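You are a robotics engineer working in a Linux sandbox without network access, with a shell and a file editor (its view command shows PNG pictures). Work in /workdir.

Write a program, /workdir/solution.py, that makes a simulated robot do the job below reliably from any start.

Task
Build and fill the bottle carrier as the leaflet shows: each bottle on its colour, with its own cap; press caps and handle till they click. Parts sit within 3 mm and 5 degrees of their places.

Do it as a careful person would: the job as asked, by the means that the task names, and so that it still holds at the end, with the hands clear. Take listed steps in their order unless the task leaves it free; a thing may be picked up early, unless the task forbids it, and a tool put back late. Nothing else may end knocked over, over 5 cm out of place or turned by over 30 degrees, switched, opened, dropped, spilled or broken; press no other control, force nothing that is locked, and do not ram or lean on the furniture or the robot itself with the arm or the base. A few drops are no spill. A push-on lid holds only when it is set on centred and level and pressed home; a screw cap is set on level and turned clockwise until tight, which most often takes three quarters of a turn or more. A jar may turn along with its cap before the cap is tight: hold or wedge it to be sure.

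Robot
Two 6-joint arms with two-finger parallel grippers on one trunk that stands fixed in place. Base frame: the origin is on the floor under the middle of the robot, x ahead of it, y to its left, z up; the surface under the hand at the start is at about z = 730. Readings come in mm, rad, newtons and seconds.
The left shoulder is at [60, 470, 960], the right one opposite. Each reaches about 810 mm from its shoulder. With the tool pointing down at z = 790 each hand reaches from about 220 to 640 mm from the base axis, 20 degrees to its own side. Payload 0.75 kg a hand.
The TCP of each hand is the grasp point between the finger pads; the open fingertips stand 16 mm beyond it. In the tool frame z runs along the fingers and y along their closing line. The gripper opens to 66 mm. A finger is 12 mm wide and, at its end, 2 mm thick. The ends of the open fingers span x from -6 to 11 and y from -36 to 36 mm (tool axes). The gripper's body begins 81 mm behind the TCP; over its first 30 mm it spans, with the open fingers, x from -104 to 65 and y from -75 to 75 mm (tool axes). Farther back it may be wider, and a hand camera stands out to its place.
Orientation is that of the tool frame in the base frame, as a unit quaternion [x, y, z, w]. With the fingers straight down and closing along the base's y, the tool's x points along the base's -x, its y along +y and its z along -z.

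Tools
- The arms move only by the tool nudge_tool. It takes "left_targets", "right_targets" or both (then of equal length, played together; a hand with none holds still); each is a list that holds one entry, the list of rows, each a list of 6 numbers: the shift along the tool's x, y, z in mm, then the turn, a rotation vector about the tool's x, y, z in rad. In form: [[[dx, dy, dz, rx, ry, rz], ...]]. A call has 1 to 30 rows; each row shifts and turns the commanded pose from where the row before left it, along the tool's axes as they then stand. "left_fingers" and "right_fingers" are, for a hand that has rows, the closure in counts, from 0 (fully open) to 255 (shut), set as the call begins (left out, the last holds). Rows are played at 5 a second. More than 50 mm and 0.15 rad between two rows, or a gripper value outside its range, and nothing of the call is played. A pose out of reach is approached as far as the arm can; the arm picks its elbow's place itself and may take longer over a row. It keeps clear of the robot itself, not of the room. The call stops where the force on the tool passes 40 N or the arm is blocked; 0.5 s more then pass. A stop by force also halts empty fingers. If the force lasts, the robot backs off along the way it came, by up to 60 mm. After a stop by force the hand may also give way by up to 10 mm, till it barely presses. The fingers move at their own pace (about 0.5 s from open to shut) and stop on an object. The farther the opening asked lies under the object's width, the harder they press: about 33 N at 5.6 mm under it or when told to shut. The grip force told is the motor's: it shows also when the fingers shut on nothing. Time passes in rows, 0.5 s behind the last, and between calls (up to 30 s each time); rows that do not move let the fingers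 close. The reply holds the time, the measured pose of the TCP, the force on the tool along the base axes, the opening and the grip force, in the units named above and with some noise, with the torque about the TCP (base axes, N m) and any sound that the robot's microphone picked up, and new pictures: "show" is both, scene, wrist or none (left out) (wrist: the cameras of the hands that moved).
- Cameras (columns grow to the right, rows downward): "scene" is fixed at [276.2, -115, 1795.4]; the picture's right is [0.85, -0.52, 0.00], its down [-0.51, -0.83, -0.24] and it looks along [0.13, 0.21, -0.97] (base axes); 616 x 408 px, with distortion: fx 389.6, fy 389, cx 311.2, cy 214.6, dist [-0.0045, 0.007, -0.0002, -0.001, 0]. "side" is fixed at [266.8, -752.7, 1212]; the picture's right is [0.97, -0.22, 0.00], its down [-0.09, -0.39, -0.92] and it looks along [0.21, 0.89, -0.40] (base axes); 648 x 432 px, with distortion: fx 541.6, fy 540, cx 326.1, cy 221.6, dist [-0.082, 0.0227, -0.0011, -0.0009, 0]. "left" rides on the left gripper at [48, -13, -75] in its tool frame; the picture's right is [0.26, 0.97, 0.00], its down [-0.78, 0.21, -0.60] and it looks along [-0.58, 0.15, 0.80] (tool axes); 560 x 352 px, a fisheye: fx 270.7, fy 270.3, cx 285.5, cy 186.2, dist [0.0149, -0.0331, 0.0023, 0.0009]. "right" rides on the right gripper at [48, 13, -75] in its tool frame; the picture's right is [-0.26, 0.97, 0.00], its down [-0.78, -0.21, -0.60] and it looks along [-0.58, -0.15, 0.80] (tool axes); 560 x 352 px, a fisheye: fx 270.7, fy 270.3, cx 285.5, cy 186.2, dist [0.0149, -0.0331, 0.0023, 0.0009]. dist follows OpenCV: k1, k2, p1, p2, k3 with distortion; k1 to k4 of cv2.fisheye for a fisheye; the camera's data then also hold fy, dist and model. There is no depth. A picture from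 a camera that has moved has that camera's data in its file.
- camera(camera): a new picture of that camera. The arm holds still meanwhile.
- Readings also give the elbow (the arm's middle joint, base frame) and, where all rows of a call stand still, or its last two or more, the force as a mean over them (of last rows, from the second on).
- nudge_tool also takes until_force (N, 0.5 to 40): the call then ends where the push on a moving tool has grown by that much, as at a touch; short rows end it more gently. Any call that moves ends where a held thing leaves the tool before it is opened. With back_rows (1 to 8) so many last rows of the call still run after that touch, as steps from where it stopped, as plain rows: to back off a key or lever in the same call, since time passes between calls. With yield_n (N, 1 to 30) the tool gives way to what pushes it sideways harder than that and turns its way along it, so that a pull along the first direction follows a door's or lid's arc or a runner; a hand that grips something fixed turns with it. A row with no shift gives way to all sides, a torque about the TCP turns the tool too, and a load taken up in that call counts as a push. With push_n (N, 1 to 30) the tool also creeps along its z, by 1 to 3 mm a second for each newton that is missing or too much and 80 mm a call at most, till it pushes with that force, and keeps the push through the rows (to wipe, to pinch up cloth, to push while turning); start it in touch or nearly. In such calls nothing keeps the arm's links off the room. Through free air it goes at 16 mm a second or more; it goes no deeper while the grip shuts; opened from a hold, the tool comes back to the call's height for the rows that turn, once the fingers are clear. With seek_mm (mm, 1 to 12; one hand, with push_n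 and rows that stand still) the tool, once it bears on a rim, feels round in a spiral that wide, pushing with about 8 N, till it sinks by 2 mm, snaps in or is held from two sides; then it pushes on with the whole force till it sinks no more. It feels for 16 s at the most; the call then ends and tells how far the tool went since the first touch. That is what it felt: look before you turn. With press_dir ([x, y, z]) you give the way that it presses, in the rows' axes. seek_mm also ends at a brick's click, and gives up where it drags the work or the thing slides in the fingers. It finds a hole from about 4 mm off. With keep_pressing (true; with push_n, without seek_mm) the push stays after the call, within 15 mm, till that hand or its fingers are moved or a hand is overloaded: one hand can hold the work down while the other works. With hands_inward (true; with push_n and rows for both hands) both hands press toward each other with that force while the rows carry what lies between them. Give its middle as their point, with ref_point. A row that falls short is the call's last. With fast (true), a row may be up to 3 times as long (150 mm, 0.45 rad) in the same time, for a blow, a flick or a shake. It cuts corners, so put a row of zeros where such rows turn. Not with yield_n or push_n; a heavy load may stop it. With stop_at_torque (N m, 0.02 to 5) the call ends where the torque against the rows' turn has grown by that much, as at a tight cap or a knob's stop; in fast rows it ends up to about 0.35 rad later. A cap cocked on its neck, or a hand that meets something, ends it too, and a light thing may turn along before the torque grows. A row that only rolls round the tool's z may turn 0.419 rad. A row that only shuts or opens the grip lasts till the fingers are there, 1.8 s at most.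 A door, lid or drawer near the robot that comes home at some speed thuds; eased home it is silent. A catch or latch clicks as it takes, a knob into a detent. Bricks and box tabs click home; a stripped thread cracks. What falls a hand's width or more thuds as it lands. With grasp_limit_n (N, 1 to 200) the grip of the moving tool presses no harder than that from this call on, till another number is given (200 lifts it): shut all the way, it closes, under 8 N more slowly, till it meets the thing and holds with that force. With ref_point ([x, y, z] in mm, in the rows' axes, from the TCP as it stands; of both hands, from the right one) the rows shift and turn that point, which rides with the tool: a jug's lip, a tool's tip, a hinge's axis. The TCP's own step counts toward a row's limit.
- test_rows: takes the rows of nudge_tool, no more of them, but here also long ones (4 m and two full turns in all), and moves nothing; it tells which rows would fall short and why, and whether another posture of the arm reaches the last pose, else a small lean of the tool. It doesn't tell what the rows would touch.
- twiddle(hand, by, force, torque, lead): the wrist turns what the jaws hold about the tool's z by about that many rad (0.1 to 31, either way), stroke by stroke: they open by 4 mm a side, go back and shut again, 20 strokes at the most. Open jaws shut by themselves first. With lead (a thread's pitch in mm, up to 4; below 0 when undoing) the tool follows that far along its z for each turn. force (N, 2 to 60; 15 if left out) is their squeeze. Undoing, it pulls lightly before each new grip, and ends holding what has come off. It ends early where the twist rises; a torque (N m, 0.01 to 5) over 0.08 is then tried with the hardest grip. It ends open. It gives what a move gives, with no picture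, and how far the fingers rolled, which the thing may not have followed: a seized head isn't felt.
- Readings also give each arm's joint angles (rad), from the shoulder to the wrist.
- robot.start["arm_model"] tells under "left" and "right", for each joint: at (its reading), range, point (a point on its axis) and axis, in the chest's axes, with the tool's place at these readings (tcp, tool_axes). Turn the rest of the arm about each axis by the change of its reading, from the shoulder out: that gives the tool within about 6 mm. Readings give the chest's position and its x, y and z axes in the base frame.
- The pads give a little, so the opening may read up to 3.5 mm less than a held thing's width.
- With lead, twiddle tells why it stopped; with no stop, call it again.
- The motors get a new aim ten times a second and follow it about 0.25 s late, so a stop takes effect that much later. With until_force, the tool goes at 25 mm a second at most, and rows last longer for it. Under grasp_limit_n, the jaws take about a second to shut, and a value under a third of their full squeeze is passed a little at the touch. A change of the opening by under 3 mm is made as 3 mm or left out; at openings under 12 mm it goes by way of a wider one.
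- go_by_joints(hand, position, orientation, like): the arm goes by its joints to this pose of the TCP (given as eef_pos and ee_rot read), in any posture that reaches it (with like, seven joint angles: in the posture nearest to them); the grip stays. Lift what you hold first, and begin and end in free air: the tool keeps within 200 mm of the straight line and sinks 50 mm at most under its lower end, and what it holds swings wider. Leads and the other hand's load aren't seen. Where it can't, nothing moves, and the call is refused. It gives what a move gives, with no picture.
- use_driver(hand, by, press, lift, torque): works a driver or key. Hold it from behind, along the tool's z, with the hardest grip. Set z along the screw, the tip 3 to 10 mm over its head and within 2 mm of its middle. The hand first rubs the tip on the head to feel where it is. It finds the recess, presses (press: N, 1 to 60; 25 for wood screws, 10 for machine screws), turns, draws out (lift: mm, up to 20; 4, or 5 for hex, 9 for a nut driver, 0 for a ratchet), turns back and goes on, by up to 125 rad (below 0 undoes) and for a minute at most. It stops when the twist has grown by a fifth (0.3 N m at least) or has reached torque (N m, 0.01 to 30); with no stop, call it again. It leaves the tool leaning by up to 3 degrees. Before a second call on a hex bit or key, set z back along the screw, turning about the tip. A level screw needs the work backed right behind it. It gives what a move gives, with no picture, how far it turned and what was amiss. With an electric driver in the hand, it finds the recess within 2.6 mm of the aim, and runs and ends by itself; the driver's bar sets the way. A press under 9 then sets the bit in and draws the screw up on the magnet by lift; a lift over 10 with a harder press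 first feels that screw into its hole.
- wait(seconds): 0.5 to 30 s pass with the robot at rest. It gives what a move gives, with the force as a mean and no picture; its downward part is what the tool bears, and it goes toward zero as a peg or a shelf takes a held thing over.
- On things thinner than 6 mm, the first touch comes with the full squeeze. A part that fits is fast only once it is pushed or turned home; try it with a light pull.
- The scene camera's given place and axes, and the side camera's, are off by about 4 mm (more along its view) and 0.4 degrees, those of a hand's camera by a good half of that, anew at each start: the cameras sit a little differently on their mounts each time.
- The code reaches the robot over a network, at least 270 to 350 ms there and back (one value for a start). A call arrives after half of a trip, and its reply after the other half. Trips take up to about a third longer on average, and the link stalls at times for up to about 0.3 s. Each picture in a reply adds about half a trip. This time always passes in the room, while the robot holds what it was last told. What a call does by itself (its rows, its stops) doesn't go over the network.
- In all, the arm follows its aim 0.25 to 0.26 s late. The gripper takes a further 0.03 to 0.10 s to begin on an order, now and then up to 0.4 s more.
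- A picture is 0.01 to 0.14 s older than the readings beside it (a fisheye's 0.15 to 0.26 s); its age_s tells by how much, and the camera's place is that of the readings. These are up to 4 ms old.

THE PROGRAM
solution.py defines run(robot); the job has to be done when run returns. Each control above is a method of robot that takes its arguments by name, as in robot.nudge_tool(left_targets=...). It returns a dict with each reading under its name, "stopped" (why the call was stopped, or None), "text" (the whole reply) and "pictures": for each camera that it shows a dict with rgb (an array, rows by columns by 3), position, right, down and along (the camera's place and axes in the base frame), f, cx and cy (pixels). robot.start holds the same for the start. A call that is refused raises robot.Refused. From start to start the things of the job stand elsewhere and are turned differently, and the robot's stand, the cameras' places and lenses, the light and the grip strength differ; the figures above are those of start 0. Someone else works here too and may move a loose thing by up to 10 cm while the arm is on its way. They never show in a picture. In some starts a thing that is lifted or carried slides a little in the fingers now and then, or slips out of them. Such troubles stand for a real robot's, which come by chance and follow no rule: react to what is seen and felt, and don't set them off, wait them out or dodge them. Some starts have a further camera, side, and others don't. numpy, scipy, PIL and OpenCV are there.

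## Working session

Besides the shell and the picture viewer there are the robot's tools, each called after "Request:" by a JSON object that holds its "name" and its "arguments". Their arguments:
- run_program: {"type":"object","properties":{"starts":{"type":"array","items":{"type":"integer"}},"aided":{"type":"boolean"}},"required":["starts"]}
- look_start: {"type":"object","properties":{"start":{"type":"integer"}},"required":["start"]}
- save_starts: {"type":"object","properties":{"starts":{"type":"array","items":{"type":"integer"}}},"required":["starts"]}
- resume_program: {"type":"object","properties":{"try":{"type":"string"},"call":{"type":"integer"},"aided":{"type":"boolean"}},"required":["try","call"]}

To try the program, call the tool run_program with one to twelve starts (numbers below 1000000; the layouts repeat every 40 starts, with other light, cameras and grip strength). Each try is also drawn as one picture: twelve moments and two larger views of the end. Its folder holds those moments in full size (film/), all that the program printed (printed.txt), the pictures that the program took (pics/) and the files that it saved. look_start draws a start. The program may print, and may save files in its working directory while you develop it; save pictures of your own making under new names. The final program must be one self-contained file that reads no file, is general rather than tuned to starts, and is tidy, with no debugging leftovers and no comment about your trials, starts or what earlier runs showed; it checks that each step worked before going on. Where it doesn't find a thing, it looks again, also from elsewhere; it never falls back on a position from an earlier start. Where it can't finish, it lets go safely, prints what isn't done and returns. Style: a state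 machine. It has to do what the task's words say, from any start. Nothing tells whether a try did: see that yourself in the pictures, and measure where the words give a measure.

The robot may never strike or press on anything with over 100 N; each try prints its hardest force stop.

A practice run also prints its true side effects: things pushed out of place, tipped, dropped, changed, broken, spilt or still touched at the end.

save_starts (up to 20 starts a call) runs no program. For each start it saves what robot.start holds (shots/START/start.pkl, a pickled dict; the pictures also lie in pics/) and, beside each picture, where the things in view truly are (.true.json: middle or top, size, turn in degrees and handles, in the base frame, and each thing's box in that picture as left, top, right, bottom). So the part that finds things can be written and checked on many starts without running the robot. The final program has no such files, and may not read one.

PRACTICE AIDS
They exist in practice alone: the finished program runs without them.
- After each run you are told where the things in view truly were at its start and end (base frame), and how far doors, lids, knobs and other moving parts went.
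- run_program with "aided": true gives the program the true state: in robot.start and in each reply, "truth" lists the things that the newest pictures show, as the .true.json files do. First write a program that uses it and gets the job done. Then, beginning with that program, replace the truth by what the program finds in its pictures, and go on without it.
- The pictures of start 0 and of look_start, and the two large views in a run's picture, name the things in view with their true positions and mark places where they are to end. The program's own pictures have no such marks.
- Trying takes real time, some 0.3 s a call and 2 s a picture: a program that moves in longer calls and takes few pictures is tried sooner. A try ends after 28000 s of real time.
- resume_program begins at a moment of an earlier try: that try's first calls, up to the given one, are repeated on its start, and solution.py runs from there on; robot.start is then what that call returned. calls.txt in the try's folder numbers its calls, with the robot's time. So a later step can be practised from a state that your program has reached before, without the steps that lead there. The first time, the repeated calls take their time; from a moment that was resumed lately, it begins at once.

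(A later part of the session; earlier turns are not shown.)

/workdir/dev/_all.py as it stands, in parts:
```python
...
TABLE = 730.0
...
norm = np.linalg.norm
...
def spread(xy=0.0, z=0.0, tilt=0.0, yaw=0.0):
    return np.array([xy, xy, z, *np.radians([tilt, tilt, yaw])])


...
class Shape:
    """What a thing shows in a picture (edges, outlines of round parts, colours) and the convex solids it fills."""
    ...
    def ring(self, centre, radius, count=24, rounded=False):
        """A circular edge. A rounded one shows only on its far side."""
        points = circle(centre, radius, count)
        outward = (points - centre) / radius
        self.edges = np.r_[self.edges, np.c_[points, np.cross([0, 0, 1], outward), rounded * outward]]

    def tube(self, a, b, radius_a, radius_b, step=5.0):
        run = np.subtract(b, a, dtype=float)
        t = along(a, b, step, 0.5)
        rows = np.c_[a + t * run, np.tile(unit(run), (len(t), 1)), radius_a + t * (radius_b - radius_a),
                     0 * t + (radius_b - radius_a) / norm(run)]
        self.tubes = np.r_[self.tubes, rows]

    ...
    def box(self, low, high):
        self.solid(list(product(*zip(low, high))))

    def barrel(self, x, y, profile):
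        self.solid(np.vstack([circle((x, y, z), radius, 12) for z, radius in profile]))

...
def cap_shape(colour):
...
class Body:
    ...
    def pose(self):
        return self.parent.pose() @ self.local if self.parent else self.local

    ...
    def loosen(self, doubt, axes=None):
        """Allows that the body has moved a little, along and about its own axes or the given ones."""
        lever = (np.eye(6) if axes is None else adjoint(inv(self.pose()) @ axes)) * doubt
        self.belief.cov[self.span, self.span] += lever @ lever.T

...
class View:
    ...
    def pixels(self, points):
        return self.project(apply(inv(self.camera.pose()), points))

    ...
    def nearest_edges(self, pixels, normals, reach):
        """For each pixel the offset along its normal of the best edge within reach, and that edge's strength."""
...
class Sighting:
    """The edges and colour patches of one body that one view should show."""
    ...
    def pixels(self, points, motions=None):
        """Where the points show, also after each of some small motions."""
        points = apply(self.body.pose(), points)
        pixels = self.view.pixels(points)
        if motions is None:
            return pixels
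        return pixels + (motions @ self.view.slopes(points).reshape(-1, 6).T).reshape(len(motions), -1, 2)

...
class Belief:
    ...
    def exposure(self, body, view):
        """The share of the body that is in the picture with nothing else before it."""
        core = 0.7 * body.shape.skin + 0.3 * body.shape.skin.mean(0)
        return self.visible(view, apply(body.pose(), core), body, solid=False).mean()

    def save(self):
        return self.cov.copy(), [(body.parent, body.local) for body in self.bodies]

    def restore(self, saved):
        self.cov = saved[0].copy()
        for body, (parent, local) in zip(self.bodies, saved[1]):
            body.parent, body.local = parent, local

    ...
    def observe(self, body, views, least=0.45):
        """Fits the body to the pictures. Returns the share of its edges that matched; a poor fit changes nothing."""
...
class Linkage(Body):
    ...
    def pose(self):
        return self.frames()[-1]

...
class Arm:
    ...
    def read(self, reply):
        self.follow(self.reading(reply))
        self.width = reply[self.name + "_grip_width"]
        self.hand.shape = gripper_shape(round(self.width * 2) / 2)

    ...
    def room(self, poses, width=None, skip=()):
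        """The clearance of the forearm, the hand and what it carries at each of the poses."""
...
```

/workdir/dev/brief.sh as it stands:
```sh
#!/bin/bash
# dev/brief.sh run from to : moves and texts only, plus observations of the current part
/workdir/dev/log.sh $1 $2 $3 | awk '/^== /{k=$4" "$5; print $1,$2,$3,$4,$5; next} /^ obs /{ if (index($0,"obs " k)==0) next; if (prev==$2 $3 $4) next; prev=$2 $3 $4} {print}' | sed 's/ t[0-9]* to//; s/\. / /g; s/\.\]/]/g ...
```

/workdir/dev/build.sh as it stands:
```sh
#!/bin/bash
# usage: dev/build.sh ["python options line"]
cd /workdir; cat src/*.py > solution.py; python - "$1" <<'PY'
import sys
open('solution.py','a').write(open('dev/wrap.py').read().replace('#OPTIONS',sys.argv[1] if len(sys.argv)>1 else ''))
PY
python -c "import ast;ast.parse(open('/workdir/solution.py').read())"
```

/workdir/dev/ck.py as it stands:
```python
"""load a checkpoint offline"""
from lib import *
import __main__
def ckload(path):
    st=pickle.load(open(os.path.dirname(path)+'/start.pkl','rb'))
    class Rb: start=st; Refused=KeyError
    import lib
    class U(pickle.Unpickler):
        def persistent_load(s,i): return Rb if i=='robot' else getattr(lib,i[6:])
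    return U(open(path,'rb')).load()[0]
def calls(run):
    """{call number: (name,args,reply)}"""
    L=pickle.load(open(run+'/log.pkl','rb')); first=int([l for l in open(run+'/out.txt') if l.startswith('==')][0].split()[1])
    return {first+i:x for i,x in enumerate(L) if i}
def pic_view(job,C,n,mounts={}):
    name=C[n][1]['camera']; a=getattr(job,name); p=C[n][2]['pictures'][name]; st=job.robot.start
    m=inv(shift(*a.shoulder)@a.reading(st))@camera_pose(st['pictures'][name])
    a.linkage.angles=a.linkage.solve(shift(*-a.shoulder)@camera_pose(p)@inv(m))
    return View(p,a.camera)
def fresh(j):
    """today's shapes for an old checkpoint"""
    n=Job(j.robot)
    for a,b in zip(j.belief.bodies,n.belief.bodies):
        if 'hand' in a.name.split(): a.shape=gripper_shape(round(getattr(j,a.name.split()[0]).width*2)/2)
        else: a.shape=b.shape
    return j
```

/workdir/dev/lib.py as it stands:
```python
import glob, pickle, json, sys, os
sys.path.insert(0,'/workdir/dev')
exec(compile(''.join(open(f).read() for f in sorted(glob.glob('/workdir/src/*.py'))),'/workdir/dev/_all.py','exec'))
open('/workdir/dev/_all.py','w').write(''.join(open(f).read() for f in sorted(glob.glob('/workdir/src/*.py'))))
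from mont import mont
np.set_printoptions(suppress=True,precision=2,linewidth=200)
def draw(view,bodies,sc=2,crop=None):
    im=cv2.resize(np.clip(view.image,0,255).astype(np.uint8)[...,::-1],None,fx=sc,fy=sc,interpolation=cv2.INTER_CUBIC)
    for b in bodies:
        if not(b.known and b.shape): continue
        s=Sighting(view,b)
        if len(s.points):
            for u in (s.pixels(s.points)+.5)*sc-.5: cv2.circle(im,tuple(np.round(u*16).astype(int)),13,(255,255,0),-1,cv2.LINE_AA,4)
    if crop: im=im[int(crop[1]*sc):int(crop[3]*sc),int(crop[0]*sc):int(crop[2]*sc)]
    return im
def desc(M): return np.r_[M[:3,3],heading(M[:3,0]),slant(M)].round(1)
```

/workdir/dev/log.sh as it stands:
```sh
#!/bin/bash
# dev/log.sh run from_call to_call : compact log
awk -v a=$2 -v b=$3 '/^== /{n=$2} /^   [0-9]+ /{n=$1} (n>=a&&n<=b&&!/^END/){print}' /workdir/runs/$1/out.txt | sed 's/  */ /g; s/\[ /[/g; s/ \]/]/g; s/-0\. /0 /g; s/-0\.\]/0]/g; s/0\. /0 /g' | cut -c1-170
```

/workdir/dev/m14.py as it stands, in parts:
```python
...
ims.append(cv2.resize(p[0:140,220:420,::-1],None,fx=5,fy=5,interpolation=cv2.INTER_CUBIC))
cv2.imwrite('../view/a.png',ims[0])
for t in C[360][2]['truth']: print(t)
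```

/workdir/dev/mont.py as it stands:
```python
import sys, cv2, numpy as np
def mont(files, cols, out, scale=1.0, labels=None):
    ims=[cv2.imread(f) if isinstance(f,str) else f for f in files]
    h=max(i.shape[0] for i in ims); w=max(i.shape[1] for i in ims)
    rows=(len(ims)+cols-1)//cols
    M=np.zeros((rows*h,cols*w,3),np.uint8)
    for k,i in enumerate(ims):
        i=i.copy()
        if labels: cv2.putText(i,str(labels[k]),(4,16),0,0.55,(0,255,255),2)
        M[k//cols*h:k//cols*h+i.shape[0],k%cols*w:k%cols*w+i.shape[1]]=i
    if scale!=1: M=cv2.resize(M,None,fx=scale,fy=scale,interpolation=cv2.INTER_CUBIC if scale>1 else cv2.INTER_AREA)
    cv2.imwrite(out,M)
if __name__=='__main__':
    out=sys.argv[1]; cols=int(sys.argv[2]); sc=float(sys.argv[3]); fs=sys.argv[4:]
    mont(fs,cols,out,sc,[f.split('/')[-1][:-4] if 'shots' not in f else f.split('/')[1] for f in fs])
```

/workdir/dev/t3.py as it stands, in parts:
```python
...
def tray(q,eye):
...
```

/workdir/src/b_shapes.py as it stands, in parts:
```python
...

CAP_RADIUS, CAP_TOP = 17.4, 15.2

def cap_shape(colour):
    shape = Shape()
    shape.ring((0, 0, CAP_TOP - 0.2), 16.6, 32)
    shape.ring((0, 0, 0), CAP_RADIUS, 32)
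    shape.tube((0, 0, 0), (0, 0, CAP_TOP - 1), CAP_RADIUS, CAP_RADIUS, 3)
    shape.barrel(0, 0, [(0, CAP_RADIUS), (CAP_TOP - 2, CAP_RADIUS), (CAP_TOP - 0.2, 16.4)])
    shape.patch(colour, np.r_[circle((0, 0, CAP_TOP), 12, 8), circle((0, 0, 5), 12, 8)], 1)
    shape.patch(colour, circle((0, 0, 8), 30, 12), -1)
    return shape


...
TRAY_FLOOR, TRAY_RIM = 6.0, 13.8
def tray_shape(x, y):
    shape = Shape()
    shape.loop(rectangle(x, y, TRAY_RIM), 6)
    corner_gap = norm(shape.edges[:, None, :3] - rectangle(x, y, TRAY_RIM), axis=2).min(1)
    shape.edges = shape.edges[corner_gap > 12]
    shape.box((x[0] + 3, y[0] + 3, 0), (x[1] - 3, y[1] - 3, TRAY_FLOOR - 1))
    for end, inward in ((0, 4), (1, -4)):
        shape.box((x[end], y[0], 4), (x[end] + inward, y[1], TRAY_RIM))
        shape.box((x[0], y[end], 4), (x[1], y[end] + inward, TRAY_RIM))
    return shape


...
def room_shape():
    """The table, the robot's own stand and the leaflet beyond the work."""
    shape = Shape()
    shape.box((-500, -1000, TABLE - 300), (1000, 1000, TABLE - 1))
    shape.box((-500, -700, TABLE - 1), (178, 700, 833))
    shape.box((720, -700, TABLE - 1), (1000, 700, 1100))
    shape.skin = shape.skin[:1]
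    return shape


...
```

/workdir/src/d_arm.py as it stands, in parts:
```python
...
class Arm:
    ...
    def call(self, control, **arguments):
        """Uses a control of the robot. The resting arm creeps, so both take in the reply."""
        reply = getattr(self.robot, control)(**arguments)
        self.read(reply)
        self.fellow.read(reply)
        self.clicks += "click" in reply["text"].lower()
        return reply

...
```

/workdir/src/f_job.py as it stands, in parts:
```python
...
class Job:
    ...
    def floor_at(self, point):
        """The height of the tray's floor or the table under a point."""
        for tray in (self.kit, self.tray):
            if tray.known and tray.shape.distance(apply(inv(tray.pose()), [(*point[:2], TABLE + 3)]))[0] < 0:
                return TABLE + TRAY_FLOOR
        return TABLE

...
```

View /workdir/view/a.png

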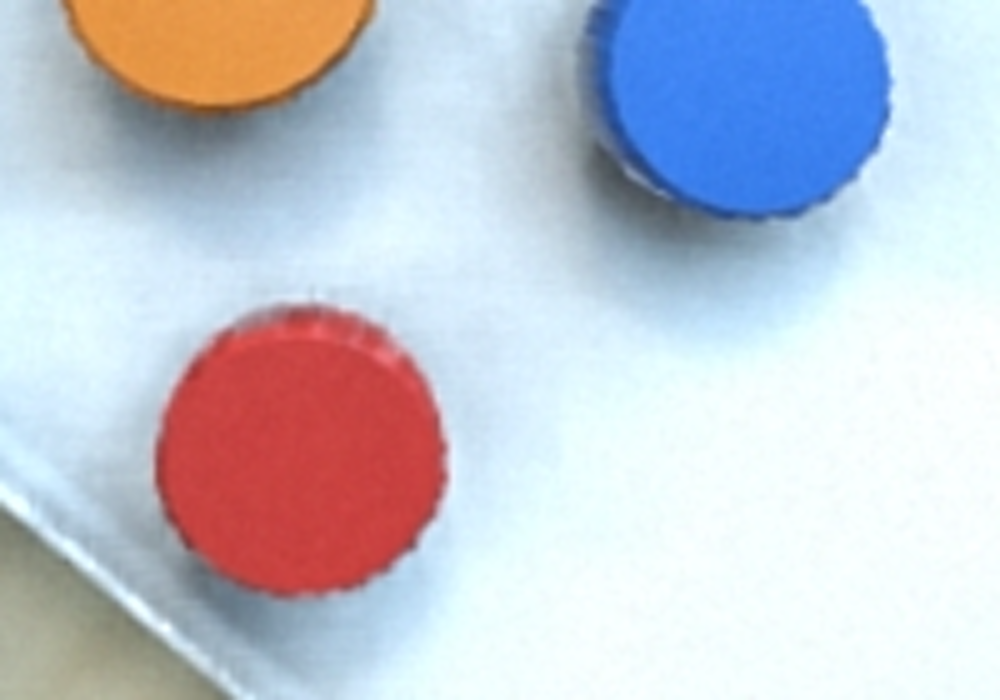

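```bash
cd /workdir/dev; ls ../runs/014_start8/ck | head -20; ls ../runs/020_start8/ck; ls ../runs/021_start8/ck; grep -c . ../runs/021_start8/calls.txt; for r in 013 014 020 021; do grep -h "obs .* cap" ../runs/${r}_start8/out.txt | awk '{print $4,$2,$5}' | tr '\n' ';' | cut -c1-1500; echo; done
```

```text
0000_wake.pkl
0010_orient.pkl
0025_survey.pkl
0034_draw.pkl
0049_calibrate.pkl
0049_draw.pkl
0062_choose.pkl
0062_grasp.pkl
0070_carry.pkl
0077_insert.pkl
0089_release.pkl
0093_check.pkl
0093_choose.pkl
0093_grasp.pkl
0106_carry.pkl
0113_insert.pkl
0124_release.pkl
0128_check.pkl
0128_choose.pkl
0128_grasp.pkl
0194_choose.pkl
0194_grasp.pkl
0202_carry.pkl
0210_insert.pkl
0214_release.pkl
0218_check.pkl
0218_choose.pkl
0218_grasp.pkl
0225_carry.pkl
0232_insert.pkl
0241_release.pkl
0245_check.pkl
0245_choose.pkl
0245_grasp.pkl
0252_carry.pkl
0259_insert.pkl
0263_release.pkl
0267_check.pkl
0267_choose.pkl
0267_grasp.pkl
0274_carry.pkl
0281_insert.pkl
0291_release.pkl
0295_check.pkl
0295_choose.pkl
0295_grasp.pkl
0303_carry.pkl
0309_insert.pkl
0320_release.pkl
0324_check.pkl
0324_choose.pkl
0324_grasp.pkl
0335_carry.pkl
0337_stop.pkl
start.pkl
0335_carry.pkl
0342_insert.pkl
0353_release.pkl
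0357_check.pkl
0357_choose.pkl
0357_grasp.pkl
0360_stop.pkl
start.pkl
360
0038l red q=0.90;0038l red q=0.23;0038l orange q=0.79;0038l orange q=0.69;0038l yellow q=1.00;0038l yellow q=0.45;0038l yellow q=0.43;0038l green q=0.90;0038l blue q=0.93;0038l blue q=0.57;0038l blue q=0.33;0038l purple q=0.93;0042l purple q=0.89;0042l orange q=0.96;0042l green q=1.00;0044l purple q=0.77;0044l yellow q=1.00;0047l purple q=0.71;0047l green q=0.78;0084l purple q=0.76;0084l orange q=0.88;0084l red q=0.95;0084l blue q=0.95;0085r red q=0.85;0085r orange q=0.97;0085r blue q=0.78;0088l purple q=0.79;0088l orange q=0.76;0088l red q=0.95;0088l blue q=0.93;0089r red q=0.81;0089r orange q=0.92;0089r blue q=0.88;0102l purple q=0.74;0102l orange q=0.83;0102l red q=0.90;0102l blue q=0.88;0103r red q=0.82;0103r orange q=0.97;0103r blue q=0.82;0115l purple q=0.76;0115l orange q=0.81;0115l red q=0.83;0116r purple q=0.78;0116r orange q=0.93;0116r blue q=0.90;0122l purple q=0.76;0122l orange q=0.81;0122l red q=0.86;0123r purple q=0.74;0123r orange q=0.83;0123r red q=0.87;0137l purple q=0.76;0137l orange q=0.81;0137l red q=0.76;0138r purple q=0.90;0138r blue q=0.77;0138r green q=0.98;0142r red q=0.62;0142r blue q=0.86;0150l purple q=0.74;0150l orange q=0.81;0151r purple q=0.77;0151r orange q=0.93;0155l purple q=0.76;0155l orange q=0.88;0156r orange q=0.93;0156r red q=0.95;0166l purple q=0.71;0166l orange q=0.83;0167r purple q=0.63;0167r orange q=0.86;0172r red q=0.45;

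0034l red q=0.88;0034l red q=0.20;0034l orange q=0.79;0034l orange q=0.33;0034l yellow q=0.94;0034l yellow q=0.43;0034l yellow q=0.45;0034l green q=0.92;0034l blue q=0.88;0034l blue q=0.55;0034l blue q=0.43;0034l purple q=0.95;0037l purple q=0.87;0037l orange q=0.93;0037l green q=1.00;0039l purple q=0.73;0039l yellow q=0.87;0073l purple q=0.93;0073l orange q=0.92;0074r red q=0.82;0074r orange q=0.92;0074r blue q=0.77;0076l purple q=0.93;0076l orange q=1.00;0076l green q=0.95;0077r red q=0.61;0077r orange q=0.66;0077r blue q=0.44;0092l purple q=0.93;0092l orange q=0.84;0092l green q=0.93;0093r red q=0.70;0093r orange q=0.87;0093r blue q=0.76;0110r purple q=0.88;0110r orange q=0.86;0113r purple q=0.76;0113r orange q=0.93;0113r red q=0.88;0128r purple q=0.88;0128r orange q=0.92;0128r blue q=0.85;0131r red q=0.60;0131r blue q=0.90;0133r red q=1.00;0142r purple q=0.56;0142r orange q=0.86;0145r purple q=0.43;0145r orange q=0.93;0161r purple q=0.45;0161r orange q=0.90;0164r red q=0.57;0206l purple q=0.81;0206l orange q=0.83;0209l purple q=0.71;0209l orange q=0.79;0209l red q=0.88;0222l purple q=0.74;0222l orange q=0.93;0234r red q=0.88;0237r red q=0.85;0245r red q=0.85;

0206l purple q=0.81;0206l orange q=0.86;0209l purple q=0.76;0209l orange q=0.93;0209l red q=0.93;0217l purple q=0.74;0217l orange q=0.93;0229r red q=0.85;0232r red q=0.88;0278r red q=0.44;0278r orange q=0.50;0281r red q=0.54;0281r orange q=0.41;0295r red q=0.49;0295r orange q=0.45;0297l red q=0.74;0299l red q=0.81;0306r red q=0.48;0309r red q=0.40;0324r red q=0.46;0326l blue q=0.79;0326l red q=0.79;0328l blue q=0.71;0328l red q=0.82;

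0339r red q=0.63;0342r red q=0.67;0360l orange q=0.92;0360l blue q=0.95;0360l red q=0.53;0360l red q=0.56;0360l red q=0.44;
```

```bash
cd /workdir/dev; cat > m15.py <<'E'
from ck import *
import lib,re
S=[]
def add(run,ckn,n):
    C=calls('../runs/'+run); j=fresh(ckload(f'../runs/{run}/ck/{ckn}.pkl')); v=pic_view(j,C,n)
    a=getattr(j,C[n][1]['camera']); a.hand.loosen(spread(1,1,.3,.3))
    j.tray.shape.planes[:,3]+=0  # placeholder
    t=Shape(); t.box((-125,-113,0),(125,113,3)); j.tray.shape=t
    r=Shape(); r.box((-500,-1000,400),(1000,1000,727)); j.room.shape=r
    for b in (j.carrier,*j.bottles): j.belief.observe(b,[v],.7)
    for b in j.caps:
        if b.known and j.belief.exposure(b,v)>.8:
            b.loosen(spread(1)); q=j.belief.observe(b,[v],.3); S.append((j,b,v)); print(n,b.name,q,norm(b.pose()[:3,3]-v.camera.pose()[:3,3]).round())
add('021_start8','0360_stop',360); add('020_start8','0303_carry',299);add('020_start8','0335_carry',328);add('020_start8','0335_carry',326); add('020_start8','0210_insert',209); add('014_start8','0034_draw',34); add('014_start8','0077_insert',77); add('014_start8','0077_insert',76);add('020_start8','0281_insert',281)
def shape(colour,P):
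    s=Shape(); s.ring((0,0,P['top']),P['rt'],32,rounded=P['rounded']); s.ring((0,0,P['z0']),P['rb'],32); s.tube((0,0,0),(0,0,P['top']-1),P['r'],P['r'],3)
    s.barrel(0,0,[(P['z0'],P['rb']),(P['top'],P['rt'])]); s.patches=cap_shape(colour).patches; return s
P=dict(top=15.7,rt=16.8,z0=0,rb=17.3,r=17.3,rounded=True)
def score(P,show=False):
    out=[];ims=[]
    for j,b,v in S:
        s=j.belief.save(); b.shape=shape(b.name.split()[0],P); b.loosen(spread(.7)); q=j.belief.observe(b,[v],.2)
        g=Sighting(v,b)
        if len(g.points)>10:
            o,st=v.nearest_edges(g.pixels(g.points),g.normals,2.5); out+=list(np.exp(-o**2)*np.clip(st/8-.3,0,1))
            if show:
                c=g.pixels(g.points).mean(0).astype(int).clip(40,[519,311]); im=draw(v,[b],4,(c[0]-40,c[1]-40,c[0]+40,c[1]+40)).copy(); cv2.putText(im,f'{q:.2f}',(5,20),0,.7,(0,0,0),2); ims.append(im)
        j.belief.restore(s)
    if show:
        while len(ims)%5: ims.append(ims[0]*0)
        cv2.imwrite('../view/a.png',np.vstack([np.hstack(ims[i:i+5]) for i in range(0,len(ims),5)]))
    return np.mean(out)
print(len(S),score(P),score({**P,'rounded':False}))
for k,st in(('rt',.25),('rb',.25),('r',.25),('top',.4),('rt',.15)):
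    sc=[score({**P,k:P[k]+d*st}) for d in(-2,-1,0,1,2)]; print(k,P[k],st,(np.array(sc)*1000).round())
    P[k]+=(np.argmax(sc)-2)*st
print(P); score(P,True)
E
OMP_NUM_THREADS=1 python m15.py
```

```text
360 red cap 0.75 177.0
360 blue cap 0.8709677419354839 177.0
326 red cap 0.8333333333333334 287.0
209 red cap 0.8813559322033898 361.0
209 orange cap 0.8688524590163934 334.0
209 blue cap 0.9056603773584906 386.0
209 purple cap 0.7833333333333333 210.0
34 red cap 0.8666666666666667 442.0
34 orange cap 0.85 417.0
34 yellow cap 0.9591836734693877 412.0
34 green cap 0.9183673469387755 407.0
34 blue cap 0.9 426.0
34 purple cap 0.9166666666666666 440.0
77 red cap 0.8113207547169812 436.0
77 orange cap 0.9423076923076923 448.0
77 blue cap 0.85 497.0
76 orange cap 0.9767441860465116 491.0
76 yellow cap 0.9836065573770492 587.0
76 green cap 0.95 573.0
76 purple cap 0.95 357.0
281 red cap 0.49406628335108527 457.0
281 orange cap 0.4546144743760427 493.0
281 yellow cap 0.2048166197809306 679.0
281 green cap 0.7747806724855455 625.0
281 blue cap 0.8518518518518519 521.0
25 0.8348935324514174 0.7647800324150246
rt 16.8 0.25 [844. 843. 836. 820. 793.]
rb 17.3 0.25 [846. 849. 845. 836. 817.]
r 17.3 0.25 [837. 850. 850. 843. 827.]
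top 15.7 0.4 [845. 855. 849. 836. 816.]
rt 16.3 0.15 [839. 846. 854. 859. 863.]
{'top': np.float64(15.299999999999999), 'rt': np.float64(16.6), 'z0': 0, 'rb': np.float64(17.05), 'r': np.float64(17.3), 'rounded': True}
```

View /workdir/view/a.png

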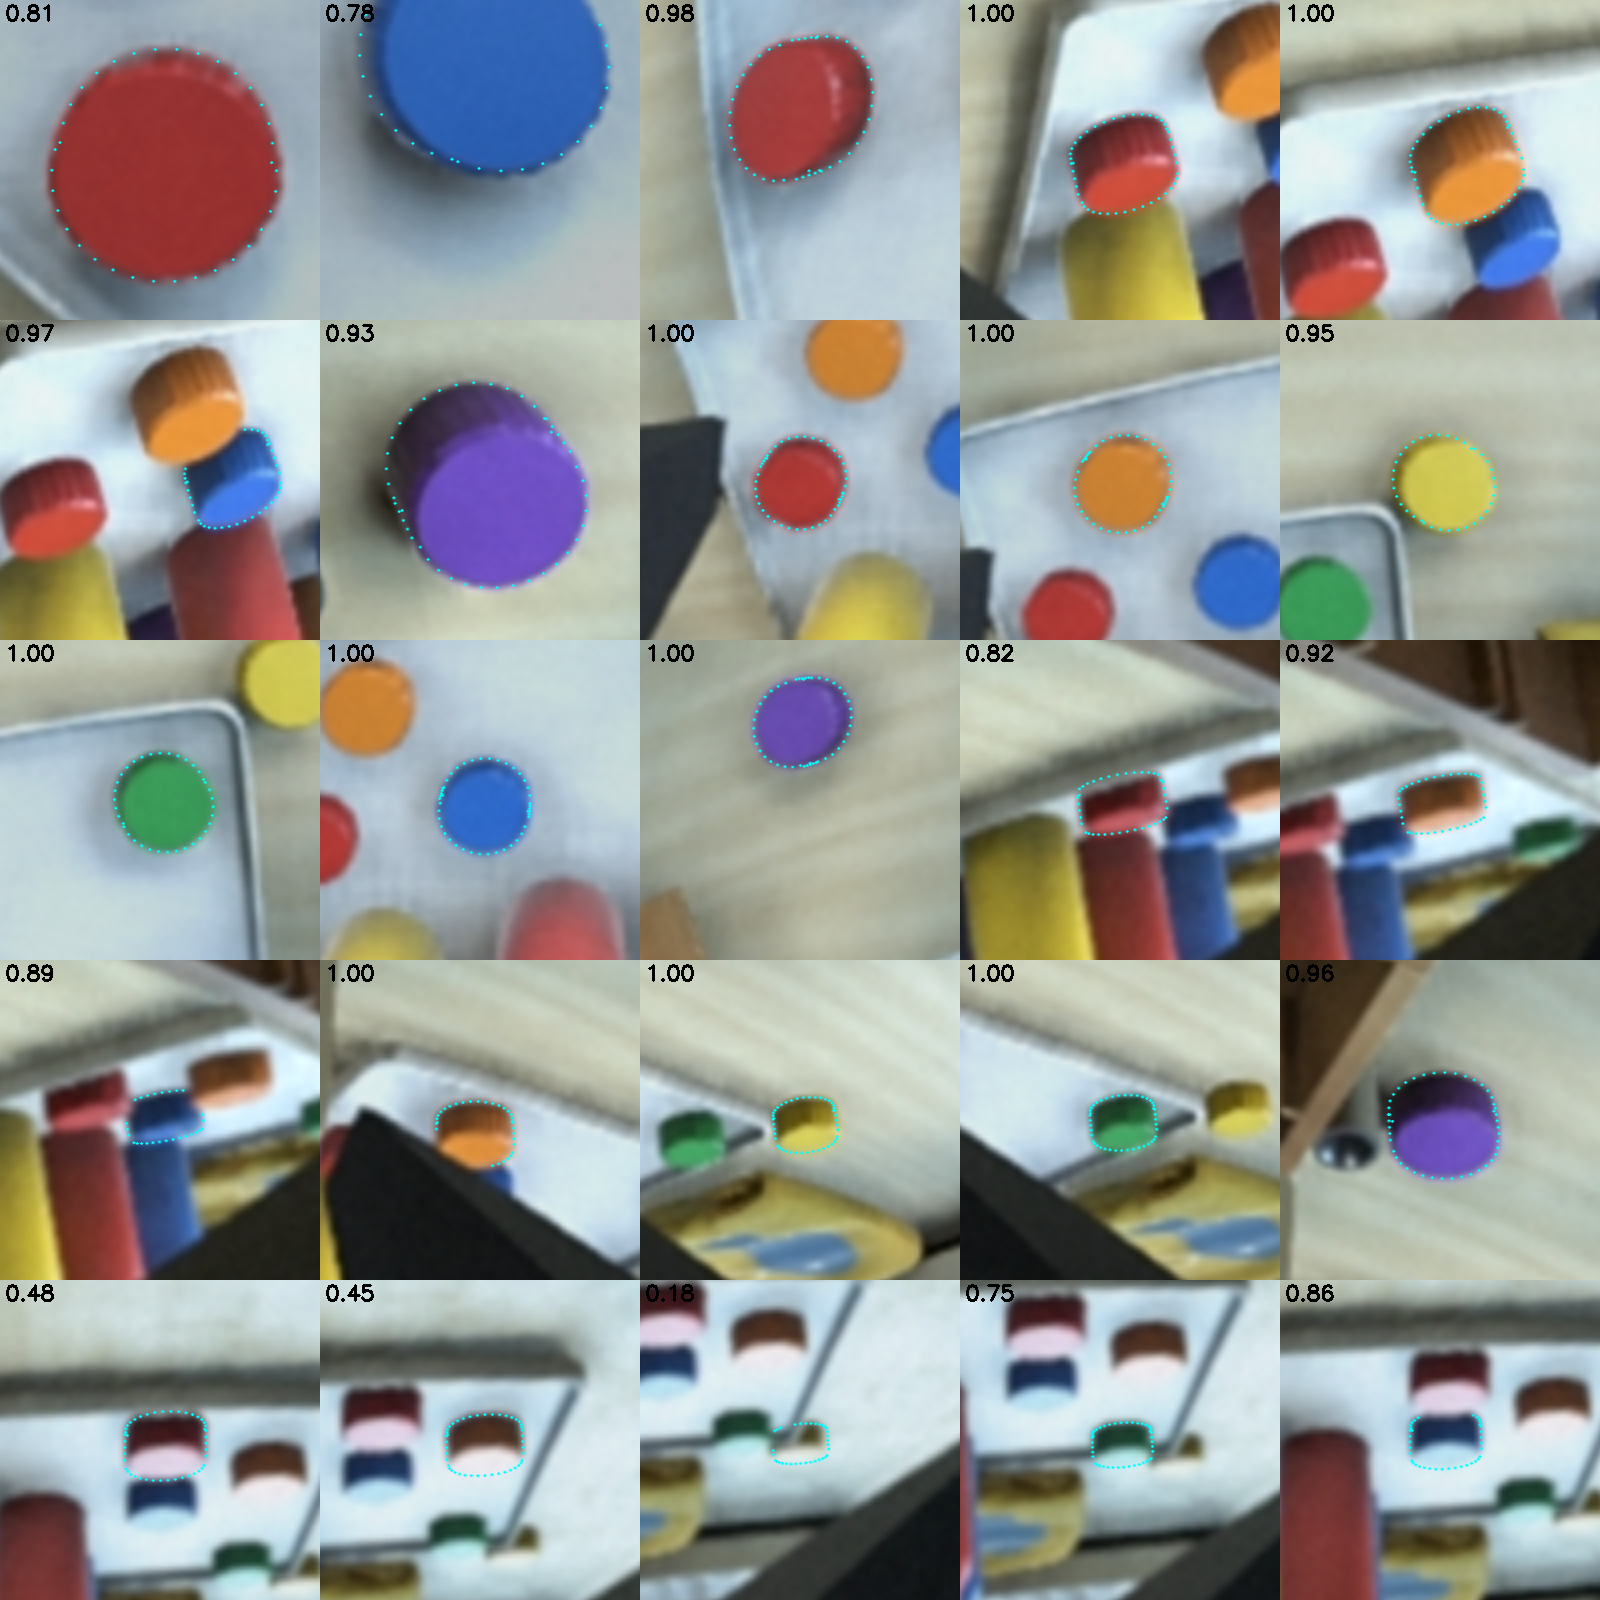

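```bash
cd /workdir; python - <<'E'
import re
s=open('src/b_shapes.py').read()
s=s.replace('''CAP_RADIUS, CAP_TOP = 17.4, 15.2''','''CAP_RADIUS, CAP_TOP = 17.3, 15.5''')
s=s.replace('''    shape.ring((0, 0, CAP_TOP - 0.2), 16.6, 32)
    shape.ring((0, 0, 0), CAP_RADIUS, 32)
''','''    shape.ring((0, 0, CAP_TOP - 0.1), 16.7, 40, rounded=True)
    shape.ring((0, 0, 0), CAP_RADIUS - 0.2, 32)
''')
s=s.replace("shape.barrel(0, 0, [(0, CAP_RADIUS), (CAP_TOP - 2, CAP_RADIUS), (CAP_TOP - 0.2, 16.4)])","shape.barrel(0, 0, [(0, CAP_RADIUS), (CAP_TOP - 2, CAP_RADIUS), (CAP_TOP - 0.1, 16.7)])")
s=s.replace("y[1] - 3, TRAY_FLOOR - 1))","y[1] - 3, TRAY_FLOOR - 2.5))")
s=s.replace("shape.box((-500, -1000, TABLE - 300), (1000, 1000, TABLE - 1))","shape.box((-500, -1000, TABLE - 300), (1000, 1000, TABLE - 2.5))")
open('src/b_shapes.py','w').write(s)
s=open('src/f_job.py').read()
s=s.replace("[(*point[:2], TABLE + 3)]","[(*point[:2], TABLE + 2)]")
open('src/f_job.py','w').write(s)
E
cd dev; cat > m16.py <<'E'
from ck import *
for run,ckn,n in (('014_start8','0034_draw',34),('014_start8','0077_insert',77),('014_start8','0077_insert',76),('014_start8','0062_choose',62),('014_start8','0049_draw',49),('014_start8','0025_survey',25),('020_start8','0210_insert',209),('020_start8','0202_carry',197),('020_start8','0202_carry',199),('014_start8','0070_carry',65),('014_start8','0070_carry',67),('014_start8','0106_carry',98),('014_start8','0106_carry',100)):
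    C=calls('../runs/'+run)
    if C[n][0]!='camera': print(n,C[n][0]); continue
    out=[]
    for new in (0,1):
        j=ckload(f'../runs/{run}/ck/{ckn}.pkl'); old={b.name:b.shape for b in (j.room,j.tray,j.kit)}; j=fresh(j)
        if not new:
            for b in (j.room,j.tray,j.kit): b.shape=old[b.name]
        v=pic_view(j,C,n); a=getattr(j,C[n][1]['camera']); a.hand.loosen(spread(1,1,.3,.3))
        o={}
        for b in (j.carrier,*j.boards,*j.bottles,j.handle):
            if b.known and j.belief.exposure(b,v)>.4 and b.parent not in (j.left.hand,j.right.hand): o[b.name+str(b.span.start)]=j.belief.observe(b,[v],.6)
        out.append(o)
    print(n,*[f'{k[:8]} {out[0][k]:.2f}>{out[1].get(k) or 0:.2f}' for k in out[0] if out[0][k]])
E
OMP_NUM_THREADS=1 python m16.py
```

```text
34 red bott 0.93>0.94 orange b 0.70>0.71 yellow b 0.89>0.90 green bo 0.86>0.84 blue bot 0.84>0.82 purple b 0.89>0.86
77 carrier7 0.83>0.83 red bott 0.81>0.78 yellow b 0.94>0.94 green bo 0.96>0.96
76 carrier7 0.92>0.92 yellow b 0.84>0.84 green bo 0.72>0.74
62 carrier7 0.95>0.95
49 carrier7 0.92>0.92 long div 0.76>0.80 short di 0.90>0.90 short di 0.96>0.95 name pla 0.75>0.72 yellow b 0.94>0.86
25 carrier7 0.94>0.94
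209 name pla 0.98>0.98 red bott 0.76>0.79 handle18 0.78>0.79
197 red bott 0.90>0.90 orange b 0.33>0.28 purple b 0.81>0.76
199 orange b 0.49>0.46 purple b 0.89>0.90
65 carrier7 0.37>0.39 short di 0.84>0.77 short di 0.69>0.67 name pla 0.98>0.98
67 carrier7 0.16>0.16 short di 0.72>0.67 short di 0.69>0.76 name pla 0.83>0.83
98 nudge_tool
100 nudge_tool
```

```bash
cd /workdir; dev/build.sh "RESUME='/workdir/runs/021_start8/ck/0357_choose.pkl'; UNTIL='job.state==\"choose\" and sum(c.done for c in job.caps)>=2'"
```

```text
(no output)
```

Request:
{"name": "resume_program", "arguments": {"try": "runs/021_start8", "call": 357, "aided": true}}

```text
start 8: the program ran to its end; ended at 700 s after 90 calls; force stops 0; side effects: none; picture: runs/022_start8/film.png
truly, at the start (base frame, mm): plywood carrier base middle [470.0, -12.0, 755.0], turned 2.0 degrees; long divider middle [575.0, -298.0, 766.0], turned -96.0 degrees; short divider middle [525.0, -248.0, 766.0], turned -96.0 degrees; short divider middle [470.0, -242.0, 766.0], turned -96.0 degrees; picnic name plate middle [482.0, -367.0, 765.0], turned -96.0 degrees; red juice bottle middle [575.0, 275.0, 789.0], turned -90.0 degrees; orange juice bottle middle [652.0, 351.0, 789.0], turned -90.0 degrees; yellow juice bottle middle [575.0, 199.0, 789.0], turned -90.0 degrees; green juice bottle middle [652.0, 199.0, 789.0], turned -90.0 degrees; blue juice bottle middle [575.0, 351.0, 789.0], turned -90.0 degrees; purple juice bottle middle [652.0, 275.0, 789.0], turned -90.0 degrees; red juice cap middle [513.0, 187.0, 744.0], turned -90.0 degrees; orange juice cap middle [465.0, 223.0, 744.0], turned -90.0 degrees; yellow juice cap middle [426.0, 413.0, 738.0], turned -10.0 degrees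; green juice cap middle [465.0, 363.0, 744.0], turned -90.0 degrees; blue juice cap middle [513.0, 257.0, 744.0], turned -90.0 degrees
truly, at the end (base frame, mm): plywood carrier base middle [306.0, -20.0, 755.0], turned -87.0 degrees; long divider middle [310.0, -19.0, 767.0], turned -87.0 degrees; short divider middle [308.0, 13.0, 767.0], turned -177.0 degrees; short divider middle [312.0, -51.0, 767.0], turned -177.0 degrees; picnic name plate middle [236.0, -24.0, 771.0], turned -87.0 degrees; red juice bottle middle [337.0, 46.0, 790.0], turned -117.0 degrees; orange juice bottle middle [342.0, -19.0, 790.0], turned -162.0 degrees; yellow juice bottle middle [346.0, -82.0, 790.0], turned -87.0 degrees; green juice bottle middle [273.0, 42.0, 790.0], turned -132.0 degrees; blue juice bottle middle [276.0, -20.0, 790.0], turned -116.0 degrees; purple juice bottle middle [282.0, -86.0, 790.0], turned -147.0 degrees; red juice cap middle [337.0, 46.0, 842.0], turned -72.0 degrees; orange juice cap middle [342.0, -19.0, 842.0], turned -133.0 degrees; yellow juice cap middle [426.0, 413.0, 738.0], turned -10.0 degrees; green juice cap middle [465.0, 363.0, 744.0], turned -90.0 degrees; blue juice cap middle [513.0, 257.0, 744.0], turned -90.0 degrees
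```

```bash
cd /workdir; dev/brief.sh 022_start8 357 460 150
```

```text
== 357 choose blue bottle
== 357 grasp red cap
 358 l fingers 54 w 52.0 F 0.1
 359 l [512 188 831] err [1 1 1.2] 0.4d F [1 0 2] 
 obs red cap 0360l q=0.92 [0.1 -0.9 0 0 0 0]
 361 l [512 187 778] err [-0.5 0.1 -1.6] 0.1d F [0 0 2] 
 obs red cap 0362l q=0.86 [0.2 0 0 0 0 0]
 363 l [512 187 756] err [-0.5 -0.7 -0.2] 0.2d F [-4 4 2] 
 364 l fingers 254 w 33.5 F 33.0
 365 l [513 186 795] err [-0.3 -0.1 0.3] 0.3d F [1 0 -2] 
== 365 carry red cap
 366 r [448 -118 966] err [-0.1 -0.3 -2.1] 0.3d F [-6 -2 -2] 
 367 l [356 20 898] err [2 0.3 1.6] 0.3d F [0 0 -2] 
 obs red cap 0368l+0369r q=0.93 [0.6 0.6 0.1 1 -0.6 0]
 370 l [339 44 875] err [0.9 -0.2 1.6] 0.4d F [4 -6 0] [0.9 0.2 23.5]
 obs red cap 0371l+0372r q=0.86 [0 -0.1 -0.3 -0.5 0.1 0]
== 372 insert red cap
 373 l [339 44 868] err [1.3 0.6 -0.2] 0.2d F [-2 3 0] [0.9 1.1 14.8]
 374 l [339 44 868] err [-0.1 -1.4 -0.6] 0.2d F [-2 3 -1] [0.6 -1.3 14.4]
 375 l [339 44 868] err [-0.1 -1.4 -0.6] 0.2d F [0 0 0] [0.6 -1.3 14.4]
 376 l [339 44 868] err [-0.3 0.6 -0.9] 0.6d F [-2 3 0] [-0.6 0.4 14.1]
 377 l [339 44 864] err [-0.3 0.6 0.6] 0.5d F [0 -1 2] [-0.6 0.4 11.6]
 378 l [339 44 860] err [0 0.1 0.6] 0.4d F [0 -1 2] [-0.1 0.1 7.6]
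 379 l [339 44 857] err [-0.5 0.7 0.4] 0.6d F [0 -1 2] [-0.8 0.4 4.4]
 380 l [339 44 855] err [0 0.3 -0.3] 0.6d F [-1 0 2] [-0.2 0.3 1.7]
 381 l [339 44 853] err [0.2 -0.1 1.5] 0.4d F [0 -1 6] [0.2 0 1.5]
== 381 release red cap
 382 l fingers 74 w 46.4 F 0.1
 383 l [339 44 915] err [0.9 0.6 -1.4] 0.3d F [2 -2 -2] 
 obs red cap 0384l+0385r q=0.93 [-0.7 0.8 -0.3 -0.9 2.2 0]
== 385 press red cap
 386 l fingers 193 w 16.4 F 0.1
 387 l [338 45 892] err [1.8 0.6 -0.2] 0.3d F [0 -1 2] 
 388 l [338 45 872] err [1.5 0.1 0.7] 0.5d F [0 0 2] 
 389 l [338 45 872] err [0.4 -0.1 -1] 0.3d F [-1 1 1] 
 390 l [338 45 866] err [0.1 -0.3 1.4] 0.4d F [0 0 5] 
 391 l [338 45 866] err [0.4 -0.9 1.1] 0.5d F [0 1 12] 4
 392 l [338 45 866] err [-0.1 -0.3 1] 0.4d F [-2 3 12] 8
 393 l [338 45 866] err [-0.1 -0.4 0.9] 0.4d F [0 1 16] 12
 TXT 394 ['heard: snap']
 394 l [338 45 866] err [0.4 0 0.1] 0.3d F [1 0 19] 16
 395 l [338 45 865] err [0.4 0 0.9] 0.3d F [-2 2 21] 20
 396 l [338 45 865] err [0.4 0 1] 0.3d F [-1 1 25] 24
 397 l [338 45 865] err [0.2 0.2 0.9] 0.3d F [1 0 30] 28
 398 l [338 45 865] err [0.7 -0.2 0.9] 0.3d F [2 -2 38] 32
 399 l [338 45 866] err [-0.1 0.2 0.6] 0.3d F [1 0 3] 
 400 l [338 45 921] err [0.6 -0.4 -0.1] 0.3d F [0 -2 -2] 
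 obs red cap 0401l+0402r q=0.91 [-0.1 -0.1 -1.3 0.5 1 0]
== 402 check red cap
red cap True False [-0.4 -0.4 0 -2.2 2 0]
== 402 choose red cap
== 402 grasp orange cap
 403 l fingers 54 w 52.4 F 0.1
 404 l [460 227 832] err [1.5 0.6 1.9] 0.3d F [5 -4 -1] 
 obs orange cap 0405l q=0.94 [0.1 -0.2 0 0 0 0]
 406 l [463 226 779] err [0.1 0.6 -0.2] 0.3d F [-1 0 1] 
 obs orange cap 0407l q=0.90 [0 -0.1 0 0 0 0]
 408 l [464 225 757] err [-0.5 0.6 -0.2] 0.1d F [-4 3 1] 
 409 l fingers 254 w 33.8 F 32.9
 410 l [465 225 797] err [0.9 0.2 0.9] 0.1d F [1 0 -3] 
== 410 carry orange cap
 411 r [453 -180 966] err [-0.3 -0.7 0.1] 0.3d F [6 3 0] 
 412 l [351 -44 899] err [-0.4 -1.4 -1.9] 0.1d F [1 -1 1] 
 obs orange cap 0413l+0414r q=0.93 [1.6 -0.6 -0.5 1.1 0.6 0.1]
 415 l [341 -16 877] err [1.1 0.5 2.5] 0.5d F [4 -7 0] [-0.1 1.2 24.5]
 obs orange cap 0416l+0417r q=0.91 [0 0 0.1 -0.1 0 0]
== 417 insert orange cap
 418 l [341 -16 870] err [1.5 0.3 3] 0.4d F [0 0 2] [0.2 1.5 18]
 419 l [341 -16 870] err [0.5 0.7 -1.9] 0.5d F [0 0 2] [-0.5 0.6 13.1]
 420 l [341 -16 866] err [0.6 0.3 -1.2] 0.4d F [1 -1 3] [-0.1 0.6 9.8]
 421 l [341 -16 862] err [0.6 0.3 -1.4] 0.5d F [1 0 2] [-0.1 0.6 5.6]
 422 l [341 -16 859] err [0.3 0.4 -1.2] 0.5d F [0 -1 1] [-0.3 0.4 2.8]
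 423 l [341 -16 857] err [0.5 0.1 -0.1] 0.5d F [0 2 3] [0.1 0.5 1.9]
 424 l [341 -16 855] err [0.8 -0.5 1.8] 0.6d F [0 0 6] [0.7 0.6 1.8]
== 424 release orange cap
 425 l fingers 74 w 47.0 F 0.1
 426 l [342 -17 916] err [-0.3 -0.2 -1.7] 0.5d F [1 -2 -2] 
 obs orange cap 0427l+0428r q=0.90 [-1.7 -0.2 -0.7 -0.6 1.8 0]
== 428 press orange cap
 429 l fingers 193 w 15.8 F 0.0
 430 l [342 -20 892] err [1.7 1.1 -1.6] 0.4d F [-4 7 0] 
 431 l [342 -20 872] err [1.3 -0.3 1.1] 0.4d F [0 0 2] 
 432 l [342 -20 872] err [-1.4 0.3 -2.6] 0.3d F [1 0 2] 
 433 l [342 -20 872] err [-1.4 0.3 -2.8] 0.3d F [-3 5 0] 
 434 l [342 -20 872] err [-0.5 0.4 -3.4] 0.3d F [-3 7 -1] 
 435 l [342 -20 866] err [0.9 -1.8 1.4] 0.4d F [2 -3 11] 
 436 l [342 -20 866] err [0.8 -1.8 1.3] 0.5d F [1 0 11] 4
 437 l [342 -20 866] err [0.8 -1.6 1.2] 0.6d F [-3 4 12] 8
 438 l [342 -20 866] err [0.9 -1.7 1.1] 0.6d F [0 -1 16] 12
 TXT 439 ['heard: snap']
 439 l [342 -20 866] err [0.5 -1.1 0.1] 0.4d F [-2 4 18] 16
 440 l [342 -20 865] err [0.5 -1.2 1] 0.7d F [2 -3 25] 20
 441 l [342 -20 865] err [0.6 -1.1 0.9] 0.6d F [2 -1 27] 24
 442 l [342 -20 865] err [0.5 -1 1] 0.6d F [-3 3 28] 28
 443 l [342 -20 865] err [0.3 -0.7 1] 0.5d F [0 1 32] 32
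 444 l [342 -20 866] err [0.4 -0.9 0.4] 0.6d F [-3 3 4] 
 445 l [342 -21 921] err [0.7 -1 2.5] 0.3d F [5 -9 0] 
 obs orange cap 0446l+0447r q=0.93 [-0.1 0.2 -1.2 0.1 0.4 0]
== 447 check orange cap
orange cap True False [0.1 -0.4 -0.1 -1.9 1.3 0]
== 447 choose orange cap
```

```bash
cd /workdir; grep -h "TXT" runs/*/out.txt | sed 's/TXT [0-9]*//; s/[0-9.]\+/N/g' | sort | uniq -c | sort -rn | cut -c1-260 | head -30; cd dev; python - <<'E'
from ck import *
C=calls('../runs/022_start8'); r=C[394][2]; print({k:v for k,v in r.items() if k not in('truth','text')})
E
cd ..; sed -i 's/self.clicks += "click" in reply\["text"\].lower()/self.clicks += any(sound in reply["text"].lower() for sound in ("snap", "click"))/' src/d_arm.py; dev/build.sh "RESUME='/workdir/runs/022_start8/ck/0447_check.pkl'"
```

```text
      5    []
      4    ['stops so far: N, the hardest at N N']
      3    ["right joints allow a turn about the tool's z of: [N, -N]", 'stops so far: N, the hardest at N N', "stopped in row N (right hand): the force on the tool changed by as much as was asked; the commanded pose now lies on the row's line, as far along as
      2     ['heard: snap']
      2     ["left hand out of reach, approached as far as the arm can: row N (row N: the arm can't take that pose from this posture; short by N mm and N rad)"]
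      1    ['right hand would fall short: row N (row N: the arm is stretched; short by N mm and N rad; no clear posture reaches the last pose from here)']
      1    ['every row is in reach']
      1    ["right joints allow a turn about the tool's z of: [N, -N]", 'stops so far: N, the hardest at N N']
      1     ['stopped in row N (right hand): the held thing left the tool; the commanded pose is now the measured one']
      1     ['stopped in row N (right hand): the force on the tool passed its limit at N N (the readings are from after the stop) (hand on the other arm); the commanded pose is now the measured one']
      1     ["right hand out of reach, approached as far as the arm can: row N (row N: the arm can't take that pose from this posture; short by N mm and N rad)"]
{'stopped': None, 'time_s': 628.3, 'left_eef_pos': [338.4, 42.8, 866.2], 'left_ee_rot': [0.504, 0.863, -0.008, -0.002], 'left_force': [1.0, 0.0, 18.8], 'left_torque': [0.14, 0.0, -0.06], 'left_grip_width': 16.6, 'left_gripper_force': 0.1, 'left_joint angles': [0.986, 0.637, 0.0, 1.272, 0.017, 1.229, -0.077], 'left_elbow': [185.1, 281.0, 1165.9], 'right_eef_pos': [445.6, -119.1, 957.1], 'right_ee_rot': [0.791, -0.468, -0.35, -0.181], 'right_force': [-1.1, -0.3, 0.0], 'right_torque': [0.02, -0.02, -0.02], 'right_grip_width': 65.9, 'right_gripper_force': 0.1, 'right_joint angles': [0.459, 0.63, 0.0, 1.185, 0.81, 1.475, -1.761], 'right_elbow': [262.0, -369.9, 1167.1], "left joints allow a turn about the tool's z of": [2.967, -3.142], 'chest position': [-0.3, -0.1, 960.1], 'chest axes': [[1.0, 0.0, 0.0002], [0.0, 1.0, 0.0], [-0.0002, 0.0, 1.0]], 'heard': 'snap', 'pictures': {}}
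```

Request:
{"name": "resume_program", "arguments": {"try": "runs/022_start8", "call": 447, "aided": true}}

```text
start 8: the program ran to its end; ended at 777 s after 46 calls; force stops 0; side effects: none; picture: runs/023_start8/film.png
truly, at the start (base frame, mm): plywood carrier base middle [470.0, -12.0, 755.0], turned 2.0 degrees; long divider middle [575.0, -298.0, 766.0], turned -96.0 degrees; short divider middle [525.0, -248.0, 766.0], turned -96.0 degrees; short divider middle [470.0, -242.0, 766.0], turned -96.0 degrees; picnic name plate middle [482.0, -367.0, 765.0], turned -96.0 degrees; red juice bottle middle [575.0, 275.0, 789.0], turned -90.0 degrees; orange juice bottle middle [652.0, 351.0, 789.0], turned -90.0 degrees; yellow juice bottle middle [575.0, 199.0, 789.0], turned -90.0 degrees; green juice bottle middle [652.0, 199.0, 789.0], turned -90.0 degrees; blue juice bottle middle [575.0, 351.0, 789.0], turned -90.0 degrees; purple juice bottle middle [652.0, 275.0, 789.0], turned -90.0 degrees; red juice cap middle [513.0, 187.0, 744.0], turned -90.0 degrees; orange juice cap middle [465.0, 223.0, 744.0], turned -90.0 degrees; yellow juice cap middle [426.0, 413.0, 738.0], turned -10.0 degrees; green juice cap middle [465.0, 363.0, 744.0], turned -90.0 degrees; blue juice cap middle [513.0, 257.0, 744.0], turned -90.0 degrees
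truly, at the end (base frame, mm): plywood carrier base middle [306.0, -20.0, 755.0], turned -87.0 degrees; long divider middle [310.0, -19.0, 767.0], turned -87.0 degrees; short divider middle [308.0, 13.0, 767.0], turned -177.0 degrees; short divider middle [312.0, -51.0, 767.0], turned -177.0 degrees; picnic name plate middle [236.0, -24.0, 771.0], turned -87.0 degrees; red juice bottle middle [337.0, 46.0, 790.0], turned -117.0 degrees; orange juice bottle middle [342.0, -19.0, 790.0], turned -162.0 degrees; yellow juice bottle middle [345.0, -82.0, 790.0], turned -87.0 degrees; green juice bottle middle [273.0, 42.0, 790.0], turned -132.0 degrees; blue juice bottle middle [276.0, -20.0, 790.0], turned -116.0 degrees; purple juice bottle middle [282.0, -86.0, 790.0], turned -147.0 degrees; red juice cap middle [337.0, 46.0, 842.0], turned -72.0 degrees; orange juice cap middle [342.0, -19.0, 842.0], turned -133.0 degrees; yellow juice cap middle [345.0, -82.0, 842.0], turned 24.0 degrees; green juice cap middle [539.0, 308.0, 744.0], turned -87.0 degrees; blue juice cap middle [513.0, 257.0, 744.0], turned -90.0 degrees
```

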